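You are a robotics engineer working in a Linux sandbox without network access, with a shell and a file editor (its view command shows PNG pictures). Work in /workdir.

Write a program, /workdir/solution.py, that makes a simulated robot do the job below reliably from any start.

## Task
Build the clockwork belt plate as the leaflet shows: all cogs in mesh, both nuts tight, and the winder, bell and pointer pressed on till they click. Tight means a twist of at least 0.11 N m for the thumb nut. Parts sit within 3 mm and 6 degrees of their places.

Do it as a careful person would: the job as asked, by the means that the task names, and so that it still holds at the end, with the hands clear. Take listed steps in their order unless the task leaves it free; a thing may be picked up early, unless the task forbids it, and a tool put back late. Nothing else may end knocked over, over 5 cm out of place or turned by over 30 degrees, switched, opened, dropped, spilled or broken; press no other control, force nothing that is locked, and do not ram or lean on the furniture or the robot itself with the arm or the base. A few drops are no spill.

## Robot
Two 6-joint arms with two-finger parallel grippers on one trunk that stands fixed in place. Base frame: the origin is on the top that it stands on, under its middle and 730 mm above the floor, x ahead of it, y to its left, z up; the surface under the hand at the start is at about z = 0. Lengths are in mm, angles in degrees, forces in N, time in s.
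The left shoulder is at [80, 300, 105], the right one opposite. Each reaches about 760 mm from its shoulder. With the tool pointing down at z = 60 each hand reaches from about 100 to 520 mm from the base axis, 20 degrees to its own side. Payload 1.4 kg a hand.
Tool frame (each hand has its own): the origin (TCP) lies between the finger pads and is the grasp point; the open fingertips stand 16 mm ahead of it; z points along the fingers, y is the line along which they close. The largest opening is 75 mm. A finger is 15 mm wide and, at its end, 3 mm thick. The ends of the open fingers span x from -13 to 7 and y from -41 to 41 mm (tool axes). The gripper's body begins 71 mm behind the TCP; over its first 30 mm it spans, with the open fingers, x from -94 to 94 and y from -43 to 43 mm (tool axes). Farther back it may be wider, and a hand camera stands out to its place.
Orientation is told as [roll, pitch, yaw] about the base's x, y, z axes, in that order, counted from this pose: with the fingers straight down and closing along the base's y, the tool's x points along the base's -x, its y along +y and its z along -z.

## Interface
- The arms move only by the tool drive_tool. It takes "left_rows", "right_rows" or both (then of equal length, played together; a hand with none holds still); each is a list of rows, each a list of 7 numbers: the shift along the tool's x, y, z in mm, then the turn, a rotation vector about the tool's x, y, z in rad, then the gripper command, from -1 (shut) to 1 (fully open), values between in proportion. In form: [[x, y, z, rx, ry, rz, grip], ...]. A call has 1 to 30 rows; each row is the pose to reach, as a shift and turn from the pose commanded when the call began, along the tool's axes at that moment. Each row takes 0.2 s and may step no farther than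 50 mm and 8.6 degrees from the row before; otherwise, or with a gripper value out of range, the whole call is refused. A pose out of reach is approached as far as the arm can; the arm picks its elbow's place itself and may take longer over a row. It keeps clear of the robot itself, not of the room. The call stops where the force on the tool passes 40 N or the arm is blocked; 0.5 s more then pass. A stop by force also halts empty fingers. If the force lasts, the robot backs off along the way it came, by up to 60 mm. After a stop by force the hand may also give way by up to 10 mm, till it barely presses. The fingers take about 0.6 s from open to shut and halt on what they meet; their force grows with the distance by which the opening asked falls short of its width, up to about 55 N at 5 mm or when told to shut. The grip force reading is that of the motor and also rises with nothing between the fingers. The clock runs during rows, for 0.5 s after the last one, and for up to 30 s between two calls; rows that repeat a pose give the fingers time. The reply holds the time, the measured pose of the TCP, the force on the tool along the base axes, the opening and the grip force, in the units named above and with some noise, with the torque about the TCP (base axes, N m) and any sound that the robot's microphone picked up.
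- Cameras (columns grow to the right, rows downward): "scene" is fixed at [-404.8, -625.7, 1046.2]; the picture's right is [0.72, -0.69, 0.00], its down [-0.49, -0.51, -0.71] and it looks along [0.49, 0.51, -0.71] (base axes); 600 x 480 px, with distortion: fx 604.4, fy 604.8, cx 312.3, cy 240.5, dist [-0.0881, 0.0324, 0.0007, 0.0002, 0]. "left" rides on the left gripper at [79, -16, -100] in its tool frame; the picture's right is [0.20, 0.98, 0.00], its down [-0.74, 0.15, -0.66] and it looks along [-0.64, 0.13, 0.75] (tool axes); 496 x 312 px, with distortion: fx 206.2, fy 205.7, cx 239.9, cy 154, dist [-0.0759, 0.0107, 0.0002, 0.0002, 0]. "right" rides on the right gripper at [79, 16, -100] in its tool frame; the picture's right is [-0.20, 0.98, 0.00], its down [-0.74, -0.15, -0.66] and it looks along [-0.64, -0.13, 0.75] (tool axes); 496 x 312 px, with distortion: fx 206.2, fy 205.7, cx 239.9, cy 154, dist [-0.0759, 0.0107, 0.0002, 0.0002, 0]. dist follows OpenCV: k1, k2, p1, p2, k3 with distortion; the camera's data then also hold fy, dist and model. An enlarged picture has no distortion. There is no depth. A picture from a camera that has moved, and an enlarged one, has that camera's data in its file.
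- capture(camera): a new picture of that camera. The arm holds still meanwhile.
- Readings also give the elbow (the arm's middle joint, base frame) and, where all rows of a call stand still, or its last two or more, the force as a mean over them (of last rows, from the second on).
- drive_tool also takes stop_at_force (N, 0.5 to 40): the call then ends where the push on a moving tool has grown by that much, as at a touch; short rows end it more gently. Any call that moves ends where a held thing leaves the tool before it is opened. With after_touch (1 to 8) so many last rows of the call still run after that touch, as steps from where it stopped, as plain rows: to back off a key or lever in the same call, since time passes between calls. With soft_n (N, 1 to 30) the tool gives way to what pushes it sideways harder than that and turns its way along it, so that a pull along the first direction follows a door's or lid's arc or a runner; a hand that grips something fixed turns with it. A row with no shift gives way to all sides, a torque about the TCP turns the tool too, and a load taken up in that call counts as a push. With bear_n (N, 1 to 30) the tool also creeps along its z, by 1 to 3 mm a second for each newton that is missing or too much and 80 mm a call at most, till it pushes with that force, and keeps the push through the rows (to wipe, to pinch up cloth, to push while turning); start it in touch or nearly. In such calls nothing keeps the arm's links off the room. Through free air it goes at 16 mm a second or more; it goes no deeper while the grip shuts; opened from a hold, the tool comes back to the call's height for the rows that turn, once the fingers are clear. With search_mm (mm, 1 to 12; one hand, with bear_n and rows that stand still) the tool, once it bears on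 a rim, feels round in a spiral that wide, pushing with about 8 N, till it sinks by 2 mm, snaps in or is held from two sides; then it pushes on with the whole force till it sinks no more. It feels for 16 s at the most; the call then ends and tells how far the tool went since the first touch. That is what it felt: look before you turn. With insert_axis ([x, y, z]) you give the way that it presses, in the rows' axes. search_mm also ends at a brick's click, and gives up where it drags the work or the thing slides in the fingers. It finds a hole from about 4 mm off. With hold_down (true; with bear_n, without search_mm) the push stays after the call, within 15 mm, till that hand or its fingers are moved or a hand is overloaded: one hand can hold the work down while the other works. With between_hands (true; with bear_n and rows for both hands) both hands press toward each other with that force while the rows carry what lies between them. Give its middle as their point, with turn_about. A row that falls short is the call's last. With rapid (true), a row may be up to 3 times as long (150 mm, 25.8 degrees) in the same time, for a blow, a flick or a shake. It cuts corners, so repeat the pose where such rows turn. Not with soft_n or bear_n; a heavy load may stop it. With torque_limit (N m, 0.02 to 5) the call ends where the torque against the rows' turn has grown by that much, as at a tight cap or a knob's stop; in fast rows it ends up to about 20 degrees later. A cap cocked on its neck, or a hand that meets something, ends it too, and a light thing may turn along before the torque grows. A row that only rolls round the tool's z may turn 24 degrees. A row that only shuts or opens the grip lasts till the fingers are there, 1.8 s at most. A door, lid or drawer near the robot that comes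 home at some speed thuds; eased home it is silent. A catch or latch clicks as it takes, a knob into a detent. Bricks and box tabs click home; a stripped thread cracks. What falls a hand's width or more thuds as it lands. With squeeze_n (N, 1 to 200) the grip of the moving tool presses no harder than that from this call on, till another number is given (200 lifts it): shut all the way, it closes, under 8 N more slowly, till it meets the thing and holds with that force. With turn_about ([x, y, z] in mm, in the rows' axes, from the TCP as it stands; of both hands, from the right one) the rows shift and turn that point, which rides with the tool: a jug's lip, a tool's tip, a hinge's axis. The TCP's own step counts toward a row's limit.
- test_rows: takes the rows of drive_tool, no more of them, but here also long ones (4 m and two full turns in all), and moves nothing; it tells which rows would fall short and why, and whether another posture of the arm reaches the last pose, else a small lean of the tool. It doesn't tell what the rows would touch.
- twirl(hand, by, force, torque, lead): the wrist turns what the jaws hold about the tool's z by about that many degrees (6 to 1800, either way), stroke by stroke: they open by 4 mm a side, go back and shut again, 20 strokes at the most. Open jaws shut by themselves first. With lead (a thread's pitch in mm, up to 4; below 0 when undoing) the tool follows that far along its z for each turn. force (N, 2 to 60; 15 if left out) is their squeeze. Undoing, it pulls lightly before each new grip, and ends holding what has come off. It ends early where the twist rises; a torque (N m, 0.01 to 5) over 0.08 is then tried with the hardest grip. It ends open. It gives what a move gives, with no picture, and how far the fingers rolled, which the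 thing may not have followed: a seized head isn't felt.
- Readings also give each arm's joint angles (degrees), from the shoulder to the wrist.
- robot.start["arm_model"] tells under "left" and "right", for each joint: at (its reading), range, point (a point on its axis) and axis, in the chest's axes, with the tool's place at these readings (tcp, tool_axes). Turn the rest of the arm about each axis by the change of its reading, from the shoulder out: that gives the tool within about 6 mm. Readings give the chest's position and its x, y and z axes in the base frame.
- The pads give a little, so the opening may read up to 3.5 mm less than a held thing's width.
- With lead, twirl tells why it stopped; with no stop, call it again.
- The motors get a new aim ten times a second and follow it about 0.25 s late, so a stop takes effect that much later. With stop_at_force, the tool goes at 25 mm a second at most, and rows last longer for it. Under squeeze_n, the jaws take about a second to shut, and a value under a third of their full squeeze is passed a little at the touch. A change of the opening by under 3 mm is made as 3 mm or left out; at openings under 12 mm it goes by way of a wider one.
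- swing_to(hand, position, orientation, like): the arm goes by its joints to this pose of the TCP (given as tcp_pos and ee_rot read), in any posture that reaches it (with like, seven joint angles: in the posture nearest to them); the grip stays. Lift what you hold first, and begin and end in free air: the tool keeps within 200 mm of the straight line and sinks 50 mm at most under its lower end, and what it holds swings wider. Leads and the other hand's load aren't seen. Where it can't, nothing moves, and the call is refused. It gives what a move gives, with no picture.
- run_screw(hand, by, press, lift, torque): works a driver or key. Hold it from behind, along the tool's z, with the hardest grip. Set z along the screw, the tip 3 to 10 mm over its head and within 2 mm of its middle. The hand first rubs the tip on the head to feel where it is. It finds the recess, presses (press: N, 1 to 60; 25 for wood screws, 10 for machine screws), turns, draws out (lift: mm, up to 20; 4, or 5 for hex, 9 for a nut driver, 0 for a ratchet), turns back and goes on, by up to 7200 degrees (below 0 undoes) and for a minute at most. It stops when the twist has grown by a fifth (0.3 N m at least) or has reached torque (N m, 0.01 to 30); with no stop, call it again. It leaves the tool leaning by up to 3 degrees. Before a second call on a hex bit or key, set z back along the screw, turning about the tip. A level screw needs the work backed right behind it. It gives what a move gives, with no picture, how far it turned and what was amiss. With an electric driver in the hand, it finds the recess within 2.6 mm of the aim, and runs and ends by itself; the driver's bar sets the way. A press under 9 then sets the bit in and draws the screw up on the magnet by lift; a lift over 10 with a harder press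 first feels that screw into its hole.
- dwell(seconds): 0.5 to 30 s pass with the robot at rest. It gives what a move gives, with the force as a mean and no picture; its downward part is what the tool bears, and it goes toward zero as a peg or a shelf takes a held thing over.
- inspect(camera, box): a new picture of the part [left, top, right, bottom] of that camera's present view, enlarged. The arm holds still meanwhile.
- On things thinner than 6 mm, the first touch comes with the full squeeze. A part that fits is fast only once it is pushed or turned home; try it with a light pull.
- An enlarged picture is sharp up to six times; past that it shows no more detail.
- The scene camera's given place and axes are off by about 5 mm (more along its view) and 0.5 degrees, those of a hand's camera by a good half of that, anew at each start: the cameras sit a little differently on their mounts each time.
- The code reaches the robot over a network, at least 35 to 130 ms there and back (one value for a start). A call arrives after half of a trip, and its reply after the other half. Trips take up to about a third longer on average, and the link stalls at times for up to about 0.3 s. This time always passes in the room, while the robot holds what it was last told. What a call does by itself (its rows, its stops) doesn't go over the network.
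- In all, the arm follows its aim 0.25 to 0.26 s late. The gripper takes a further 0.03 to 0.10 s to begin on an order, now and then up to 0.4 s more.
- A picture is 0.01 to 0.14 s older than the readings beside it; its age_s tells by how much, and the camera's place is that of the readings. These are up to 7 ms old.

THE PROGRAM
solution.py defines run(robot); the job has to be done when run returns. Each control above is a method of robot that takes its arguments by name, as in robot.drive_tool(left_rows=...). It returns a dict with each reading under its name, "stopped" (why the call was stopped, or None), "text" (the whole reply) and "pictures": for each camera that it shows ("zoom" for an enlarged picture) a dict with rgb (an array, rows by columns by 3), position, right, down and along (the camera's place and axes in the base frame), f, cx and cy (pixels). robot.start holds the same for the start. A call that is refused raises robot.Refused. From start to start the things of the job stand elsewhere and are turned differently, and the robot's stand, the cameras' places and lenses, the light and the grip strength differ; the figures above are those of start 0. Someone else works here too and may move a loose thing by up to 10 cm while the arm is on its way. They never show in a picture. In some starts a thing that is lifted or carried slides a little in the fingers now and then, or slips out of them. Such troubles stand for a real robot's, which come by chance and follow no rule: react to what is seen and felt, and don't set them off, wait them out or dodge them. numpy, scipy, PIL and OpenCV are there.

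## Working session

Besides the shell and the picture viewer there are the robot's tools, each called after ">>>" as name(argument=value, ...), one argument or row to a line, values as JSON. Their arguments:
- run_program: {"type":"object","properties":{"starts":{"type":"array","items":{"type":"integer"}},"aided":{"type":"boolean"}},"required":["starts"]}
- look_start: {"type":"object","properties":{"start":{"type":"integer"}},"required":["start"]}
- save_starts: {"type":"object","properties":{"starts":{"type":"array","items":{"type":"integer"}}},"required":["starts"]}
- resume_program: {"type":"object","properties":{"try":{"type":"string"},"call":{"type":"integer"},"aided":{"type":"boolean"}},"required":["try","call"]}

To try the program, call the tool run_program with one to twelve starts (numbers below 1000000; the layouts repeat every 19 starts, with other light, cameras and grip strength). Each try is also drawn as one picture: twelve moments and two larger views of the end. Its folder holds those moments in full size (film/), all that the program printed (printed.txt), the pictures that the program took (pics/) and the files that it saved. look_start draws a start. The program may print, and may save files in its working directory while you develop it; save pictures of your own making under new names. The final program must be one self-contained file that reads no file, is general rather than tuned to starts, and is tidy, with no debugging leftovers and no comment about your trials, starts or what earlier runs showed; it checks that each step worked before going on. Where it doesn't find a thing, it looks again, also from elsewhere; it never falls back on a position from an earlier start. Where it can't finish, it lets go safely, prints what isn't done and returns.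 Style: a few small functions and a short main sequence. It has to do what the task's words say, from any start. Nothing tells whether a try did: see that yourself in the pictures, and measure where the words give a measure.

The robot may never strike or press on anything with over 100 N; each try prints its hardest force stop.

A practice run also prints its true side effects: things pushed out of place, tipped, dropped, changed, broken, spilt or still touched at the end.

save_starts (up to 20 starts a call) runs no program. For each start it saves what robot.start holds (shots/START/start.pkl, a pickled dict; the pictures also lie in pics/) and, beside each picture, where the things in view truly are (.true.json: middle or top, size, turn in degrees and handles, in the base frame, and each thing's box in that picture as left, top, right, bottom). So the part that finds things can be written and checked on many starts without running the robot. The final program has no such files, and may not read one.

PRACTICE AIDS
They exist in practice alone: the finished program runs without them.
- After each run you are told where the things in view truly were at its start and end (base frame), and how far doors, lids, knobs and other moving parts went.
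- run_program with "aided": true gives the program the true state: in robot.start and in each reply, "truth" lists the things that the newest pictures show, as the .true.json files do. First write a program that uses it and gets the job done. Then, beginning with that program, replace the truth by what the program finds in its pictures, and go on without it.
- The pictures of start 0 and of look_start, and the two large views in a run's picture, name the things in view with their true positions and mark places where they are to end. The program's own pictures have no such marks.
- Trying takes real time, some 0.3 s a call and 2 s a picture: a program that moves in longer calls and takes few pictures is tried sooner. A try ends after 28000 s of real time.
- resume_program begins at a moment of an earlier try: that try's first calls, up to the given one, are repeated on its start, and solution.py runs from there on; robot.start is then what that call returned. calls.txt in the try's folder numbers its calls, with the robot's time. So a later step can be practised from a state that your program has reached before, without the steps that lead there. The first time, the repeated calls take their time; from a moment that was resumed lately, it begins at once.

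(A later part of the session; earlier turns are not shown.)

```bash
cd /workdir; cat src/j_fit.py src/k_main.py
```

```text
# ---------------------------------------------------------------- fitting

TIGHT = 0.28  # N m; well over what is asked, as the reading is a rough one
BEARING = 12.0  # N; keeps the plate from turning along with a nut
# A part that misses its pin is tried at these offsets, along and across the line of sight.
OFFSETS = (0, 0), (0, 0), (1.2, 0), (-1.2, 0), (0, 1.2), (0, -1.2), (0, 0)
# For each cog: its teeth, the cog on the plate that they mesh with, and that one's teeth.
MESHES = {"copper double cog": [(12, "large gold cog", 24)],
          "middle silver cog": [(16, "copper double cog", 20), (16, "gold double cog", 10)],
          "single copper cog": [(20, "gold double cog", 16)],
          "small silver cog": [(12, "single copper cog", 20)]}


def partner_yaw(pin, yaw, teeth, partner_pin, partner_teeth):
    x, y, _ = np.subtract(PINS[partner_pin], PINS[pin])
    bearing = math.degrees(math.atan2(y, x))
    return bearing + 180 + (teeth * (bearing - yaw) - 180) / partner_teeth


def meshing_yaw(bench, part, yaw):
    """The yaw close to this one at which a cog's teeth fall between those of the cogs on the plate."""
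    cogs = {other.name: (other.pin, other.yaw) for other in bench.parts}
    wishes = [(teeth, partner_yaw(*cogs[other], other_teeth, part.pin, teeth))
              for teeth, other, other_teeth in MESHES.get(part.name, ())]
    if part.name == "gold double cog":  # leaves room for the cog that goes between it and the copper one
        between = partner_yaw(*cogs["copper double cog"], 20, "back middle", 16)
        wishes = [(10, partner_yaw("back middle", between, 16, part.pin, 10))]
    if not wishes:
        return yaw
    phase = sum(np.exp(1j * math.radians(teeth * (wish - yaw))) for teeth, wish in wishes)
    return yaw + np.angle(phase, deg=True) / wishes[0][0]


def height_over(arm, pose):
    """How far the held part still is over this pose."""
    return (arm.pose @ arm.grip)[2, 3] - pose[2, 3]


def sink(arm, part, home):
    """Lowers the held part onto its pin from close above, with a light push and, if that is not enough, a wiggle."""
    goal = shift(z=part.drop) @ home @ inv(arm.grip)
    holes = [apply(arm.grip, y * Y) for y in ((-76, 76) if part.kind == "bar" else (0,))]
    arm.approach(shift(z=3.5) @ goal, holes, 0.8, 3)
    arm.slide(shift(z=-3) @ goal, speed=3)
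    arm.send([arm.aim] * 4, push=[2, 4, 5, 5])
    depths = [part.drop - height_over(arm, home)]
    if depths[-1] < (4 if part.kind == "nut" else 6):
        ring = [arm.aim + arm.strain(arm.aim, apply(turn(Z, angle), 1.5 * X)) for angle in range(0, 540, 45)]
        arm.send(ring + [arm.aim] * 2, push=5)
        depths.append(part.drop - height_over(arm, home))
    arm.slide(shift(z=-9 if depths[-1] > 4 and part.kind != "nut" else -4) @ goal, speed=3)
    print("  depth", np.array(depths), part.drop - height_over(arm, home), (arm.pose @ arm.grip - home)[:2, 3])


def sight_both(bench, arm, part, yaw, felt):
    """Looks at the held part and at the plate; gives the yaw that the part is to have and its home, as seen."""
    before = arm.grip
    sight_held(arm, part, felt)
    _, plate = sight_plate(bench, arm, held=part)
    bench.plate = levelled(plate)
    yaw = meshing_yaw(bench, part, yaw + heading(inv(before) @ arm.grip) * (part.kind == "cog"))
    return yaw, plate @ part.home(yaw)


def has_entered(arm, part, home):
    """Whether the held part, as just seen, is on its pin; that, or its touch on the pin's top, corrects its pose."""
    pose = arm.pose @ arm.grip
    height, miss = onto_pin(arm.eye, part, pose, home)
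    depth, rough_depth = part.drop - height, part.drop - height_over(arm, home)
    print("  entry", depth, rough_depth, miss, tilt(inv(home) @ pose))
    if miss < 1.6 and rough_depth > 2 and depth > {"nut": 3, "bar": 7}.get(part.kind, 5.5) \
            and (part.kind != "bar" or tilt(inv(home) @ pose) < 3):
        arm.grip = inv(arm.pose) @ home @ shift(z=height) @ turn(Z, heading(inv(home) @ pose))
        return True
    if abs(rough_depth) < 4 and part.kind != "bar":
        arm.grip = inv(arm.pose) @ along_sight(arm.eye, pose, 0.7 * (rough_depth - 0.3))
    return False


def thread_on(bench, arm, part, yaw):
    """Carries a held part over its pin and starts it on it; gives its home as the arm sees it."""
    def over(height):
        return shift(z=part.drop + height) @ bench.plate @ part.home(yaw) @ inv(arm.grip)

    yaw = meshing_yaw(bench, part, yaw)
    arm.travel(arm.joints_for(over(7 + RISE)))
    for attempt, offset in enumerate(OFFSETS):
        arm.approach(over(7), tries=1)
        yaw, home = sight_both(bench, arm, part, yaw, felt=0 < attempt < 6)
        sight = unit((home[:3, 3] - arm.eye) * [1, 1, 0])
        sink(arm, part, shift(*offset @ np.array([sight, np.cross(Z, sight)])) @ home)
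        yaw, home = sight_both(bench, arm, part, yaw, felt=False)
        if has_entered(arm, part, home):
            part.yaw, part.pose = yaw, bench.plate @ part.home(yaw)
            return home
        arm.lift(19)
    raise Trouble(f"the {part.name} does not go on its pin")


def seat(bench, arm, part, home):
    """Lowers a part to its seat; a cog that lands on teeth is lifted and turned a little."""
    pitch = 360 / MESHES[part.name][0][0] if part.name in MESHES else 0
    for step in (0, 0.2, -0.2, 0.4, -0.4, 0.1, -0.1, 0.3, -0.3, 0.5) if pitch else (0, 0):
        goal = home @ turn(Z, step * pitch) @ inv(arm.grip)
        if step:
            arm.slide(at(arm.pose_at(arm.goal), goal[:3, 3] + 8.5 * Z), rest=0)
            arm.slide(shift(z=8.5) @ goal, rest=0)
        arm.slide(shift(z=-1.5) @ goal, speed=4)
        print("  seat", step, height_over(arm, home), arm.reply[arm.hand + "_force"])
        if height_over(arm, home) < 3:
            return


def press(bench, arm, part, home):
    """Turns a cap its way and pushes it down, harder and harder; True if it clicks."""
    clicks = arm.clicks
    arm.slide(shift(z=1.5) @ home @ inv(arm.grip), speed=4)
    for force in 8, 14, 18, 22, 26, 29:
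        arm.send([arm.aim] * 3, push=[force - 3, force, force])
        print("  press", force, height_over(arm, home), (arm.pose @ arm.grip - home)[:2, 3], heading(inv(home) @ arm.pose @ arm.grip), arm.reply[arm.hand + "_force"])
        if arm.clicks > clicks:
            break
    arm.send([arm.aim] * 3, push=[force * 2 / 3, force / 3, 0])
    return arm.clicks > clicks


def stroke_range(arm, grasp):
    """The longest run of clockwise turns of a grasp about its own axis that the arm can follow."""
    bearing = heading(grasp @ DOWN) - SIDE[arm.hand] * arm.joints_for(grasp)[5]
    poses = [at(turn(Z, bearing + angle), grasp[:3, 3]) @ DOWN for angle in range(112, -113, -7)]
    runs = itertools.groupby(poses, key=lambda pose: slack(arm.joints_for(pose)) > 3)
    return max((list(run) for fine, run in runs if fine), key=len, default=[grasp])


def twist(arm):
    """The clockwise torque that the hand puts on what it holds."""
    return arm.reply[arm.hand + "_torque"][2]


def tighten(arm):
    """Turns on in small steps for as long as the nut resists; True once it is tight."""
    for _ in range(15):
        last = twist(arm)
        arm.move([arm.joints_for(arm.pose_at(arm.goal) @ turn(Z, 4))], rest=2, learn=0, push=BEARING)
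        print("  twist", twist(arm), arm.aim - arm.q, arm.q[5])
        if min(last, twist(arm)) > TIGHT or twist(arm) < 0.1:
            break
    return min(last, twist(arm)) > TIGHT


def stroke(arm, poses, pace):
    """Turns a held nut through these poses of the tool, bearing down on it; True if it has come tight."""
    route = [arm.joints_for(pose) for pose in poses[::-pace][::-1]]
    for _ in range(10):
        route = [q for q in route if (arm.q[5] - q[5]) * SIDE[arm.hand] > 4]
        if not route:
            return False
        arm.send([arm.aim], push=BEARING)
        try:
            arm.move(route, spin=25, learn=0, push=BEARING, torque_limit=TIGHT + 0.04)
            if twist(arm) < 0.13:
                return False
        except Stopped:
            arm.send([arm.aim], push=BEARING)
        if tighten(arm):
            return True
    return False


def screw_down(bench, arm, part, home):
    """Runs a held nut down its post, stroke by stroke; True once it is tight."""
    poses, left = stroke_range(arm, arm.pose), 360 * height_over(arm, home)
    for _ in range(40):
        first = arm.q[5]
        tight = stroke(arm, poses, 2 if left > 200 else 1)
        left -= abs(arm.q[5] - first)
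        print("  stroke", first, arm.q[5], left, twist(arm))
        arm.send([arm.aim])
        if tight:
            return True
        arm.set_opening(part.hold.width + 2 * SPARE)
        grasp = bench.plate @ part.home(0) @ shift(z=21.5) @ DOWN
        arm.move([arm.joints_for(shift(z=4) @ pose) for pose in stroke_range(arm, grasp)[::3][::-1]], spin=25)
        _, plate = sight_plate(bench, arm)
        bench.plate = levelled(plate)
        poses = stroke_range(arm, plate @ part.home(0) @ shift(z=21.5) @ DOWN)
        arm.approach(poses[0], tolerance=1.8, tries=2)
        close_on(arm, part.hold.width, plate @ part.home(0))
        poses = [shift(*(arm.pose - poses[0])[:3, 3]) @ pose for pose in poses]
    return False


def take_on_pin(bench, part):
    """Grips a part from above that sits on its pin; gives the arm and the part's home as that arm sees it."""
    def final_yaw():
        return {"bar": 0, "pointer": -90, "winder": 180 * round(part.yaw / 180)}.get(part.kind, part.yaw)

    errand = Errand(bench, part, [bench.plate @ part.home(final_yaw())], 10)
    _, arm = errand.best_arm(part.pose)
    error = grab(bench, arm, errand, sight_on_pin)
    return arm, shift(*part.pose[:2, 3], part.seat + error) @ turn(Z, heading(bench.plate) + final_yaw())


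def fit(bench, part):
    """Brings a part to its pin, or takes it anew there, and makes it fast; then looks whether it is home."""
    if part.on_pin:
        square = True
        arm, home = take_on_pin(bench, part)
    else:
        arm, yaw = fetch(bench, part)
        home = thread_on(bench, arm, part, yaw)
        square = part.kind != "winder" and tilt(arm.grip) > (176 if part.kind == "nut" else 140)
    if square and part.kind in (*CAPS, "nut"):
        part.fast |= (screw_down if part.kind == "nut" else press)(bench, arm, part, home)
    elif square:
        seat(bench, arm, part, home)
    part.yaw = heading(inv(bench.plate) @ arm.pose @ arm.grip)
    let_go(arm, part.drop + 10)
    confirm(bench, part, [arm])
    if not part.fitted and (square or not part.on_pin):
        raise Trouble(f"the {part.name} has not gone home")
# ---------------------------------------------------------------- the job

TRIES = 12


def locate(bench, part):
    if bench.plate_lost or part.pose is None and not part.strayed:
        survey(bench)
    if part.pose is None:
        sweep(bench, part)
    if part.pose is None:
        part.strayed = True
        bench.missed.clear()
        raise Trouble(f"the {part.name} is not found")
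    twin = next((other for other in bench.parts if other.name == part.name and other is not part), part)
    if twin.pose is not None and not twin.on_pin and twin.pose[1, 3] > part.pose[1, 3]:  # left goes to the left post
        part.pose, twin.pose, part.strayed, twin.strayed = twin.pose, part.pose, twin.strayed, part.strayed


def note_loss(bench, arm, part):
    """Notes that a part has left the hand; if that was over its pin, it may be on it."""
    spot, home = (arm.pose @ arm.grip)[:3, 3], bench.plate @ part.home(0)
    bench.missed.insert(0, (part.name, spot))
    if norm((spot - home[:3, 3])[:2]) < 8:
        part.pose, part.yaw = home, heading(inv(bench.plate) @ arm.pose @ arm.grip)


def free_hands(bench, part):
    """Puts back what a hand still holds, unless it is on its pin, and lifts the open hands."""
    for arm in bench.arms:
        if arm.grip is not None and not part.on_pin:
            part.strayed = True
            arm.set_opening(0)
            put_down(arm, part, arm.source) if arm.width > 2 else note_loss(bench, arm, part)
        if not arm.parked:
            arm.grip = None
            arm.set_opening(max(arm.opening, arm.width + 8.5))
            arm.move([arm.raised(arm.pose)], speed=15)


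def install(bench, part):
    """Fits a part; after a setback it frees the hands, looks how things stand and goes on from there."""
    in_doubt = False
    while not part.fitted:
        try:
            if in_doubt:
                free_hands(bench, part)
                if part.on_pin:
                    confirm(bench, part)
            else:
                locate(bench, part)
                fit(bench, part)
            in_doubt = False
        except (Trouble, bench.robot.Refused) as trouble:
            print(f"Setback: {trouble}.")
            part.setbacks, in_doubt = part.setbacks + 1, True
            if part.setbacks == TRIES:
                raise Trouble(f"the {part.name} could not be fitted") from trouble
    bench.missed.clear()
    for arm in bench.arms:
        arm.stops = 0


def prepare(bench):
    """Finds the things and lets each arm learn its errors while the plate is bare; what fails here is tried anew."""
    with contextlib.suppress(Trouble):
        survey(bench)
        for arm in bench.arms:
            with contextlib.suppress(Trouble):
                take_over(bench, arm)


def withdraw(bench, part):
    """Lets go and takes the hands away."""
    with contextlib.suppress(Trouble, bench.robot.Refused):
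        free_hands(bench, part)
    for arm in bench.arms:
        with contextlib.suppress(Trouble, bench.robot.Refused):
            arm.park()


def run(robot):
    bench = Bench(robot)
    prepare(bench)
    try:
        for part in bench.parts:
            install(bench, part)
    except Trouble as trouble:
        print(f"Giving up: {trouble}.")
    withdraw(bench, part)
    left = [part.name for part in bench.parts if not part.fitted]
    print("Not fitted: " + ", ".join(left) if left else "All parts are fitted.")
```

```bash
cd /workdir; cat src/a_geom.py src/d_kit.py src/e_arm.py
```

```text
"""Builds the clockwork belt plate. Lengths are in mm, angles in degrees, poses are 4 x 4."""
import contextlib
import functools
import itertools
import math
import re
import time
from dataclasses import dataclass

import cv2
import numpy as np
from scipy import fft
from scipy.optimize import least_squares
from scipy.spatial.transform import Rotation

# ---------------------------------------------------------------- geometry

X, Y, Z = np.eye(3)
inv = np.linalg.inv
norm = np.linalg.norm


class Trouble(Exception):
    """A step did not work."""


class Stopped(Trouble):
    """An arm was stopped on its way."""


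def shift(x=0.0, y=0.0, z=0.0):
    T = np.eye(4)
    T[:3, 3] = x, y, z
    return T


def turn(axis, angle):
    T = np.eye(4)
    T[:3, :3] = cv2.Rodrigues(math.radians(angle) * np.asarray(axis, float))[0]
    return T


def from_vector(v):
    """The pose for a shift and a rotation vector."""
    return shift(*v[:3]) @ turn(v[3:], 1)


def to_vector(T):
    return np.r_[T[:3, 3], Rotation.from_matrix(T[:3, :3]).as_rotvec(degrees=True)]


def apply(T, points):
    return points @ T[:3, :3].T + T[:3, 3]


def at(T, position):
    """The pose T, moved to another position."""
    return shift(*(position - T[:3, 3])) @ T


def along_sight(eye, T, rise):
    """The pose T, slid along the line of sight till it is that much higher."""
    ray = T[:3, 3] - eye
    return shift(*ray * rise / ray[2]) @ T


def heading(T):
    return math.degrees(math.atan2(T[1, 0], T[0, 0]))


def levelled(T, height=0.0):
    return shift(*T[:2, 3], height) @ turn(Z, heading(T))


def tilt(T):
    return math.degrees(math.acos(np.clip(T[2, 2], -1, 1)))


def unit(v):
    return v / (norm(v, axis=-1, keepdims=True) + 1e-9)


# ---------------------------------------------------------------- kinematics

SIDE = {"left": 1, "right": -1}
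DOWN = turn(Y, 180)
SHOULDER, UPPER_ARM, FOREARM, BEND, WRIST = 20.0, 264.0, 252.24, 13.76, 74.0
FLANGE = shift(44.0, 0, 166.3)
LOWEST = np.array([-148, -88, BEND + 14, -88, 2, -118.0])  # with the elbow short of straight
HIGHEST = np.array([173, 118, 175, 88, 178, 118.0])
HAND_BALLS = np.array([(-23, 0, -21, 49), (-28, 27, -92, 49), (-40, -24, -73, 39), (-39, 21, -175, 50),
                       (66, -15, -100, 22.0)])  # middle, radius
TRUNK_RODS = np.array([(0, 0, 0, 0, 0, 900, 10), (0, 0, 0, 0, 0, 10, 65),
                       (60, 300, 0, 0, 0, 72, 80), (60, -300, 0, 0, 0, 250, 125.0)])  # start, run, radius


def arm_base(hand):
    return np.array([60, 300 * SIDE[hand], 105.0])


def forward(hand, q):
    """The tool's pose for six joint angles."""
    s = SIDE[hand]
    a, b = math.radians(q[1]), math.radians(q[1] + q[2] - BEND)
    wrist = shift(SHOULDER + UPPER_ARM * math.sin(a) + FOREARM * math.sin(b), 0,
                  UPPER_ARM * math.cos(a) + FOREARM * math.cos(b))
    return (shift(*arm_base(hand)) @ turn(Z, -s * q[0]) @ wrist @ turn(Y, sum(q[1:4]) - 180)
            @ shift(z=-WRIST) @ turn(X, s * (q[4] - 90)) @ turn(Z, s * q[5]) @ DOWN @ FLANGE)


def inverse(hand, T):
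    """The joint angles for a tool pose; beyond the arm's length the elbow comes out straight."""
    s = SIDE[hand]
    w = T[:3, 3] - T[:3, :3] @ FLANGE[:3, 3] - arm_base(hand)
    yaw = math.degrees(math.atan2(w[1], w[0]))
    R = turn(Z, -yaw) @ T @ DOWN
    pitch, side, roll = math.atan2(R[0, 2], R[2, 2]), -math.asin(R[1, 2]), math.atan2(R[1, 0], R[1, 1])
    r, h = math.hypot(w[0], w[1]) - SHOULDER + WRIST * math.sin(pitch), w[2] + WRIST * math.cos(pitch)
    c = min(1, max(-1, (r * r + h * h - UPPER_ARM ** 2 - FOREARM ** 2) / (2 * UPPER_ARM * FOREARM)))
    lift = math.atan2(r, h) - math.atan2(FOREARM * math.sqrt(1 - c * c), UPPER_ARM + FOREARM * c)
    q2, q3 = math.degrees(lift), math.degrees(math.acos(c)) + BEND
    return np.array([-s * yaw, q2, q3, math.degrees(pitch) + 180 - q2 - q3,
                     90 + s * math.degrees(side), s * math.degrees(roll)])


def body_gap(q):
    """How far the left hand and forearm, or the right ones alike, stay from the rest of the robot."""
    centres = apply(forward("left", q), HAND_BALLS[:, :3])[:, None]
    shoulder = shift(*arm_base("left")) @ turn(Z, -q[0]) @ shift(SHOULDER) @ turn(Y, q[1])
    rods = np.vstack([TRUNK_RODS, np.r_[shoulder[:3, 3], UPPER_ARM * shoulder[:3, 2], 45]])
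    offsets, along = centres - rods[:, :3], rods[:, 3:6]
    share = ((offsets * along).sum(axis=2) / (along ** 2).sum(axis=1)).clip(0, 1)
    forearm = apply(shoulder @ shift(z=UPPER_ARM) @ turn(Y, q[2] - BEND), np.outer([0.25, 0.5, 0.75, 1], FOREARM * Z))
    return min((norm(offsets - share[..., None] * along, axis=2) - rods[:, 6] - HAND_BALLS[:, 3:]).min(),
               norm(forearm[:, :2], axis=1).min() - 85)


def slack(q):
    """How far the joints are from their limits and the arm from the robot's body."""
    return min((q - LOWEST).min(), (HIGHEST - q).min(), 4.5 + body_gap(q) / 6)


def tool_reading(reply, hand):
    T = shift(*reply[hand + "_tcp_pos"])
    T[:3, :3] = Rotation.from_euler("xyz", reply[hand + "_ee_rot"], degrees=True).as_matrix()
    return T @ DOWN
# ---------------------------------------------------------------- the kit

# Places on the plate are told from its middle, with x away from the robot and z from the table.
BOARD_TOP, BAR_STAND, PLATE_TOP, WASHER_TOP, BAR_TOP = 9.0, 19.0, 19.5, 19.8, 52.5
BOARD_MIDDLE, BOARD_HALF = np.array([52.0, 0.5]), np.array([165.0, 430.0])
FIXTURES = [(75, -247, 5, 19)] + [(137 + x, y, 6, 19) for x in (-13, 13) for y in (-56, 56)]  # x, y, radius, top
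PINS = {"left post": (31, 86.5, 63.0), "right post": (31, -65.5, 63.0),
        "back left": (31, 49.5, 52.9), "back middle": (31, 4, 52.9), "back right": (31, -29, 52.9),
        "front left": (-14.26, 54.21, 48.0), "front middle": (-13.82, -36.95, 48.0),
        "front right": (-18.05, -77.21, 48.0)}
BAR_MIDDLE = 10.5
CAPS = "winder", "bell", "pointer"
# How a part may come to lie after a fall: its slant and its spin about its own axis.
ASLANT = [(15, 0), (30, 0), (45, 0)]
FALLS = {"cog": ASLANT, "bell": ASLANT, "nut": ASLANT + [(90, 0), (180, 0)], "pillar": [(90, 0)],
         "collar": [(15, 0), (90, 0)], "winder": [(0, 0), (80, 0), (125, 0)], "bar": [(0, 0)],
         "pointer": [(90, 70), (90, -70), (148, 0), (180, 0), *((135, spin) for spin in range(30, 360, 60))]}


@dataclass
class Hold:
    """Where the fingers may take a part."""
    width: float
    height: float  # over its foot: of the fingertips if it stands, of the pads' middle if it lies
    yaws: tuple = tuple(range(0, 360, 15))


@dataclass(eq=False)
class Part:
    name: str
    kind: str
    shape: Shape
    radius: float
    height: float
    hold: Hold
    pin: str
    seat: float  # height of its foot once it is fitted
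    period: float = 0  # the turn after which it looks alike; 0 if it is round
    yaw_step: float = 360
    lying_holds: tuple = ()
    pose: np.ndarray = None  # while it is loose and its place is known
    yaw: float = None  # on the plate, once it is on its pin
    fast: bool = False  # it has clicked or come tight
    fitted: bool = False
    strayed: bool = False  # it may have fallen
    setbacks: int = 0

    @property
    def on_pin(self):
        return self.yaw is not None

    @property
    def needs_force(self):
        return self.kind in (*CAPS, "nut") and not self.fast

    def solids(self):
        """Its bodies, those of a cog with their teeth."""
        teeth = 5.2 * (self.kind == "cog")
        return [(frame, r0 + teeth * (not smooth), r1 + teeth * (not smooth), height, smooth)
                for frame, r0, r1, height, smooth in self.shape.bodies]

    def hull(self):
        """Points on which it may rest."""
        rims = [apply(frame, circle(radius, z)[::2, :3]) for frame, r0, r1, height, _ in self.solids
                for radius, z in ((r0, 0), (r1, height))]
        return np.vstack([self.shape.edges[::3, :3], *rims])

    def fallen_poses(self):
        """The ways it may lie after a fall, on level ground with its middle over the origin."""
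        phases, poses = np.arange(0, self.period, self.yaw_step) if self.kind == "cog" else [0], []
        for (slant, spin), phase in itertools.product(FALLS[self.kind], phases):
            step = self.yaw_step if self.period == 360 else 12 / (abs(math.sin(math.radians(slant))) + 0.01)
            poses += [self.set_down(turn(Z, yaw) @ turn(Y, slant) @ turn(Z, spin + phase))
                      for yaw in np.arange(0, 360, step)]
        return poses

    def set_down(self, posture):
        pose = posture @ shift(z=-self.height / 2)
        return shift(z=-apply(pose, self.hull)[:, 2].min()) @ pose

    def home(self, yaw):
        """Its pose on the plate."""
        x, y, _ = PINS[self.pin]
        return shift(x, BAR_MIDDLE if self.kind == "bar" else y, self.seat) @ turn(Z, yaw)

    @property
    def drop(self):
        """How far it goes down its pin."""
        return PINS[self.pin][2] - self.seat


def plate_shape():
    shape = Shape()
    for name, (x, y, top) in PINS.items():
        pin = Shape([circle(1.82, top), circle(2.98, top - 1.37)], [body(2.98, WASHER_TOP, 2.98, top - 1.37)])
        if "post" not in name:
            pin += Shape([circle(8.04, WASHER_TOP)])
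        shape += pin.placed(shift(x, y))
    for x, y in (-43.0, 92.48), (-46.96, 0.39), (-44.99, -91.58), (43.05, -93.52):
        shape += Shape([circle(2.02, 19.7)]).placed(shift(x, y))
    return shape


def wheel(teeth, top):
    pitch = 1.25 * teeth
    root = pitch - 3.05
    flank = np.array([(root + 0.3, 1.38 + 0.017 * teeth, top), (pitch - 0.3, 1.2 + 0.017 * teeth, top),
                      (pitch + 2.15, 0.5, top)])
    gap = move_edges(turn(Z, 180 / teeth), path([(root, -1.2, top), (root, 1.2, top)]))
    tooth = np.vstack([path(flank, 1.6), path(flank * [1, -1, 1], 1.6), path([flank[2], flank[2] * [1, -1, 1]]), gap])
    return Shape([move_edges(turn(Z, 360 * k / teeth), tooth) for k in range(teeth)],
                 [body(root, top - 6, root, top, smooth=False)])


def cog(name, wheels, height, pin, seat=WASHER_TOP):
    """A cog from its wheels, each as (teeth, top), the largest first."""
    teeth, deck = wheels[0][0], max(top for _, top in wheels)
    shape = sleeve(8, deck, height - 0.15, 3.12)
    for count, top in wheels:  # the teeth of a wheel under the largest one don't show
        shape += wheel(count, top) if top >= wheels[0][1] else Shape([], wheel(count, top).bodies)
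    return Part(name, "cog", shape, 1.25 * teeth + 2.2, height, Hold(16, deck + 1.5), pin, seat, 360 / teeth, 90 / teeth)


def spacer(name, kind, height, grip_height, pin, seat):
    shape = Shape([circle(7, 0.4), circle(7, height - 0.4), circle(3.15, height - 1)], [body(7, 0.4, 7, height - 1)])
    return Part(name, kind, shape, 7, height, Hold(14, grip_height), pin, seat, lying_holds=(Hold(14, 0.75 * height),))


def bridge_bar():
    shape = Shape([path([(9, 88, 5), (9, -88, 5), (-9, -88, 5), (-9, 88, 5), (9, 88, 5)], 2.5)])
    for x, y, _ in PINS.values():
        if x > 0:
            shape += Shape([circle(3.6, 5)]).placed(shift(y=y - BAR_MIDDLE))
    for y in range(-80, 81, 10):
        shape += Shape([], [body(8.9, 0, 8.9, 5, smooth=False)]).placed(shift(y=y))
    return Part("bridge bar", "bar", shape, 88, 5, Hold(18, -2.5, (90, 270)), "left post", BAR_TOP - 5, 360, 1.5,
                (Hold(18, 3, (90, 270)),))


def thumb_nut(pin):
    shape = sleeve(11.7, 3.7, 13, 3.25) + Shape([circle(6.6, 0), circle(3.25, 0)], [body(6.6, 0, 6.6, 3.7, smooth=False)])
    return Part("thumb nut", "nut", shape, 12, 13, Hold(23.5, 3.5), pin, BAR_TOP, lying_holds=(Hold(23.5, 8.4),))


def pointer():
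    tail = [path([(7, 2.55 * s, 2.3), (19.5, 0.3 * s, 2.3)]) for s in (1, -1)]
    shape = sleeve(7, 0, 10.2) + Shape([circle(5.1, 13), circle(3.3, 0), *tail], [body(7, 10.2, 5.1, 13)])
    hold = Hold(14, 3.5, (0, 15, 30, 150, 165, 180, 195, 210, 330, 345))  # the tail shows between the fingers
    return Part("red pointer", "pointer", shape, 21, 13, hold, "front right", 38.0, 360, 12, (Hold(14, 8),))


def bell():
    shape = Shape([circle(16.9, 0), circle(14, 14)], [body(16.9, 0, 16.9, 9), body(16.9, 9, 14, 14, smooth=False)])
    return Part("silver bell", "bell", shape, 17, 18, Hold(34, 1.5), "front middle", 38.0)


def winder():
    wing = sleeve(9.7, -2, 2, 4.42) + Shape([circle(4.42, -2)])
    shape = sum((wing.placed(shift(0, y, 22.8) @ turn(Y, 90)) for y in (-10.05, 10.05)), sleeve(6, 0, 10.9))
    return Part("butterfly winder", "winder", shape, 33, 33, Hold(39.5, 19, (0, 180)), "front left", 38.0, 360, 7,
                (Hold(39.5, 22.8, (0, 180)), Hold(12, 3.5, tuple(range(0, 360, 9)))))


def leaflet():
    """The parts, in the order of the leaflet's steps."""
    return [spacer("cream collar", "collar", 10, 2, "back middle", WASHER_TOP),
            cog("large gold cog", [(24, 6)], 18, "front left"),
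            cog("copper double cog", [(20, 16), (12, 6)], 26, "back left"),
            cog("gold double cog", [(16, 6), (10, 16)], 26, "back right"),
            cog("middle silver cog", [(16, 6)], 16, "back middle", WASHER_TOP + 10),
            cog("single copper cog", [(20, 6)], 18, "front middle"),
            cog("small silver cog", [(12, 6)], 18, "front right"),
            spacer("black pillar", "pillar", 28, 19, "left post", PLATE_TOP),
            spacer("black pillar", "pillar", 28, 19, "right post", PLATE_TOP),
            bridge_bar(), thumb_nut("left post"), thumb_nut("right post"), winder(), bell(), pointer()]
# ---------------------------------------------------------------- arms

# How far each joint trails its aim as it turns down and up its scale, at first guess.
TRAIL = np.array([[-0.45, -1.4, -0.8, -0.7, -0.75, -0.65], [0.45, 0.9, 0.8, 0.75, 0.75, 0.65]])
SURE_RUN = np.array([0.5, 2.6, 0.8, 0.8, 0.5, 0.5])  # a shorter run may leave a joint stuck
NOT_WORTH_IT = np.array([0.08, 0.1, 0.1, 0.15, 0.2, 0.3])  # no joint turns back for less
RUN_UP = np.array([0.7, 0, 0, 0, 1.5, 1.2])  # keeps the joints sliding that a descent leaves at rest
STIFFNESS = np.array([80, 80, 80, 10, 10, 10.0])  # of the joints, in N m a radian
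CRUISE, RISE = 115.0, 19.0
ASIDE, REST = np.array([-145, 25, 77, 78, 90, 0.0]), np.array([-145, 50, 52, 68, 90, 0.0])  # out of the scene's view
FINGERTIP = np.array([7.0, 0, 16])
# A finger, from its root to its tip: the tool's z, the x of its back and its thickness.
FINGER = np.array([(-70, -94, 32), (-55, -94, 30), (-40, -62, 22), (-22, -43, 12), (-11.2, -32, 7.6), (16, -5, 2.8)])


def finger_at(z):
    return np.interp(z, FINGER[:, 0], FINGER[:, 1]), np.interp(z, FINGER[:, 0], FINGER[:, 2])


def finger_outline(opening):
    edges = np.vstack([path([(7, 2.97, 15), (7, 7.64, -11.2), (7, 12, -22)]),
                       path([(7, 0.9, 15.7), (7, 1.5, 16), (7, 2.1, 16), (7, 2.7, 15.6)], 0.15)])
    edges[:, 1] += opening / 2
    return Shape([edges, edges * [1, -1, 1, 1, -1, 1]])


def behind_fingers(points, mount, opening):
    """Which points, given in the camera's frame, the gripper hides."""
    along = np.geomspace(0.01, 0.8, 40)[:, None, None]
    x, y, z = apply(mount, points * (1 - along * 130 / np.maximum(norm(points, axis=1, keepdims=True), 130))).T
    far = apply(mount, unit(points) * np.linspace(60, 150, 40)[:, None, None]).T
    nearer = np.linspace(60, 150, 40) < norm(points, axis=1, keepdims=True)
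    x, y, z = (np.hstack([a, np.where(nearer, b, 99)]) for a, b in zip((x, y, z), far))
    back, thickness = finger_at(z)
    side = abs(y) - opening / 2
    return ((x < 7.4) & (x > back) & (z < 16.4) & (((side > -0.4) & (side < thickness + 0.4)) | (z < -58))).any(axis=1)


class Arm:
    """One arm. Its poses are true ones: the readings, corrected by what its camera has seen."""

    def __init__(self, robot, hand):
        self.robot, self.hand, self.opening, self.clicks, self.stops = robot, hand, 75.0, 0, 0
        self.note(robot.start)
        self.trails = np.array([TRAIL, TRAIL + [0, 0, 0, 0.9, 0, 0]])  # with the hand open and shut
        self.lens = inv(tool_reading(robot.start, hand)) @ camera_pose(robot.start["pictures"][hand])
        self.plate_sightings, self.finger_sightings = [], []
        self.grip = None  # the pose of what it holds, in the tool's frame
        self.source = None  # the tool's pose where it took that
        self.set_errors(np.zeros(15))
        self.sync()

    def note(self, reply):
        self.reply, self.q = reply, inverse(self.hand, tool_reading(reply, self.hand))
        self.clicks += bool(re.search("heard:.*(snap|click)", reply.get("text", "")))

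    def set_errors(self, errors):
        self.errors, self.offsets = errors, errors[:6]
        self.stand = shift(*errors[6:8]) @ turn(Z, errors[8])
        self.mount = self.lens @ from_vector(errors[9:])

    def pose_at(self, q):
        return self.stand @ forward(self.hand, q + self.offsets)

    def joints_for(self, pose):
        return inverse(self.hand, inv(self.stand) @ pose) - self.offsets

    @property
    def pose(self):
        return self.pose_at(self.q)

    @property
    def eye(self):
        return apply(self.pose, self.mount[:3, 3])

    @property
    def width(self):
        return self.reply[self.hand + "_grip_width"]

    @property
    def parked(self):
        return abs(self.goal - REST).max() < 5

    def fit_errors(self):
        """Finds the joints' and the camera's errors from where the plate and the fingers were seen."""
        def misfit(errors):
            self.set_errors(errors)
            gaps = [to_vector(inv(self.pose_at(q)) @ camera @ inv(self.mount)) / [0.7, 0.7, 0.7, 0.25, 0.25, 0.3]
                    for q, camera in self.plate_sightings]
            gaps += [(apply(self.mount, tip) - FINGERTIP) / 0.4 for tip in self.finger_sightings]
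            return np.concatenate([*gaps, errors / [2, 2, 2, 2, 2, 2, 10, 10, 0.7, 3, 3, 3, 0.3, 0.3, 0.3]])
        self.set_errors(least_squares(misfit, self.errors, loss="soft_l1").x)

    def sync(self):
        """Makes the present pose the commanded one, as after a call that moved it by its own rule."""
        T = forward(self.hand, self.q)
        angles = Rotation.from_matrix((T @ DOWN)[:3, :3]).as_euler("xyz", degrees=True)
        self.aim = self.goal = self.command = self.q
        self.note(self.robot.swing_to(hand=self.hand, position=T[:3, 3].tolist(), orientation=angles.tolist()))

    def rows(self, aims):
        start = inv(forward(self.hand, self.command))
        steps = [to_vector(start @ forward(self.hand, aim)) for aim in aims]
        return {self.hand + "_rows": [np.r_[step[:3], np.radians(step[3:]), self.opening / 37.5 - 1].tolist()
                                      for step in steps]}

    def strain(self, q, force):
        """How far the soft joints have to aim ahead for the fingertips to push with this force."""
        tips = [apply(self.pose_at(q + step), 8 * Z) for step in np.vstack([np.zeros(6), 0.01 * np.eye(6)])]
        return (np.array(tips[1:]) - tips[0]) @ force / 10 * math.degrees(1) ** 2 / STIFFNESS

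    def send(self, aims, push=0.0, **options):
        """Drives through these joint aims, a row each, bearing down with a push."""
        self.aim, pushes = aims[-1], np.broadcast_to(push, len(aims))
        commands = [aim + self.strain(aim, -Z * push) if push else aim for aim, push in zip(aims, pushes)]
        commands = np.clip(commands, LOWEST + 0.5, HIGHEST - 0.5)
        for first in range(0, len(aims), 30):
            self.note(self.robot.drive_tool(**self.rows(commands[first:first + 30]), **options))
            self.command = commands[first:first + 30][-1]
            if self.reply["stopped"] or "out of reach" in self.reply["text"]:
                reason = self.reply["stopped"] or "out of reach"
                self.stops += 1
                self.sync()
                raise Stopped(f"the {self.hand} arm stopped: {reason}")

    def move(self, route, speed=35.0, spin=7.5, rest=1, learn=0.3, **options):
        """Takes the joints through a route, aiming ahead by their friction; speed and spin are those of a row."""
        aims, run, rapid, trail = [self.aim], np.zeros(6), spin > 8, self.trails[int(self.opening == 0)]
        for goal in route:
            lead, run = aims[-1] - self.goal, goal - self.goal
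            moving = (run * lead > 0) | (abs(run) > NOT_WORTH_IT)
            turning = moving & ((run * lead <= 0) | (abs(lead) < TRAIL[1] / 4))
            lead = np.where(turning, np.where(run > 0, trail[1], trail[0]), lead)
            start, self.goal = self.goal + lead, np.where(moving, goal, self.goal)
            count = row_count(self.hand, start, self.goal + lead, speed, spin)
            aims += list(np.linspace(start, self.goal + lead, 1 + count)[int(rapid or not turning.any()):])
        self.send(aims[1:] + aims[-1:] * rest, rapid=rapid, **options)
        for side, sliding in enumerate((run < -SURE_RUN, run > SURE_RUN)):
            trail[side] += learn * sliding * np.clip(self.aim - self.q - trail[side], -0.7, 0.7)

    def slide(self, pose, speed=5.0, rest=1):
        """Goes straight to a pose close by."""
        start = self.pose_at(self.goal)
        step = to_vector(inv(start) @ pose)
        count = 1 + int(norm(step) / 12)
        route = [self.joints_for(start @ from_vector(step * (k + 1) / count)) for k in range(count)]
        self.move(route, speed, rest=rest, learn=0)

    def lift(self, height, speed=12.0):
        self.slide(shift(z=height) @ self.pose_at(self.goal), speed, rest=0)

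    def approach(self, goal, points=(FINGERTIP,), tolerance=1.0, tries=4):
        """Comes down to a pose with a run-up, again and again till these points of the tool are in place."""
        q = self.joints_for(goal)
        start = self.joints_for(shift(z=RISE) @ goal) - RUN_UP
        for _ in range(tries):
            self.move([start, q], speed=7, learn=np.array([0.5, 0.85, 0.5, 0.4, 0.4, 0.4]))
            print("   gap", apply(self.pose, np.array(points)) - apply(goal, np.array(points)), self.q - q, q)
            gaps = apply(self.pose, np.array(points)) - apply(goal, np.array(points))
            if norm(gaps * [1, 1, 0.4], axis=1).max() < tolerance:
                return

    def raised(self, pose, height=CRUISE):
        """The pose at that height at least, leaning outwards as far as the arm needs it to."""
        position = np.r_[pose[:2, 3], max(height, pose[2, 3])]
        hinge = np.cross(unit((position - arm_base(self.hand)) * [1, 1, 0]), Z)
        options = [self.joints_for(at(turn(hinge, lean) @ pose, position)) for lean in range(0, 61, 3)]
        return max(options, key=lambda q: min(slack(q), 6))

    def travel(self, q):
        """Goes up, across and down to these joint angles."""
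        start, end = ASIDE if self.parked else self.raised(self.pose_at(self.goal)), self.raised(self.pose_at(q))
        across = [self.raised(self.pose_at(between), CRUISE - 3) for between in np.linspace(start, end, 4)[1:-1]]
        self.move([start, *across, end, q])

    def park(self):
        if not self.parked:
            start = self.raised(self.pose_at(self.goal))
            self.move([start, np.r_[min(start[0], 20), ASIDE[1:]], ASIDE, REST], speed=42, rest=0)

    def set_opening(self, opening, **options):
        self.opening = min(75.0, opening)
        self.send([self.aim] * 2, **options)

    def look(self, points, grain=0.25):
        """A view of the points by the hand's camera, with pixels about that wide."""
        time.sleep(0.2)
        camera = self.pose @ self.mount
        depth = apply(inv(camera), points)[:, 2].mean()
        zoom = np.clip(depth / grain / self.robot.start["pictures"][self.hand]["f"], 1, 6)
        view = photograph(self.robot, self.hand, camera, points, zoom)
        view.screens.append(functools.partial(behind_fingers, mount=self.mount, opening=self.width))
        return view


def row_count(hand, start, end, speed, spin):
    poses = [forward(hand, q) for q in np.linspace(start, end, 5)]
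    steps = np.array([to_vector(inv(a) @ b) for a, b in itertools.pairwise(poses)])
    return max(1, math.ceil(4 * max(norm(steps[:, :3], axis=1).max() / speed, norm(steps[:, 3:], axis=1).max() / spin)))
```

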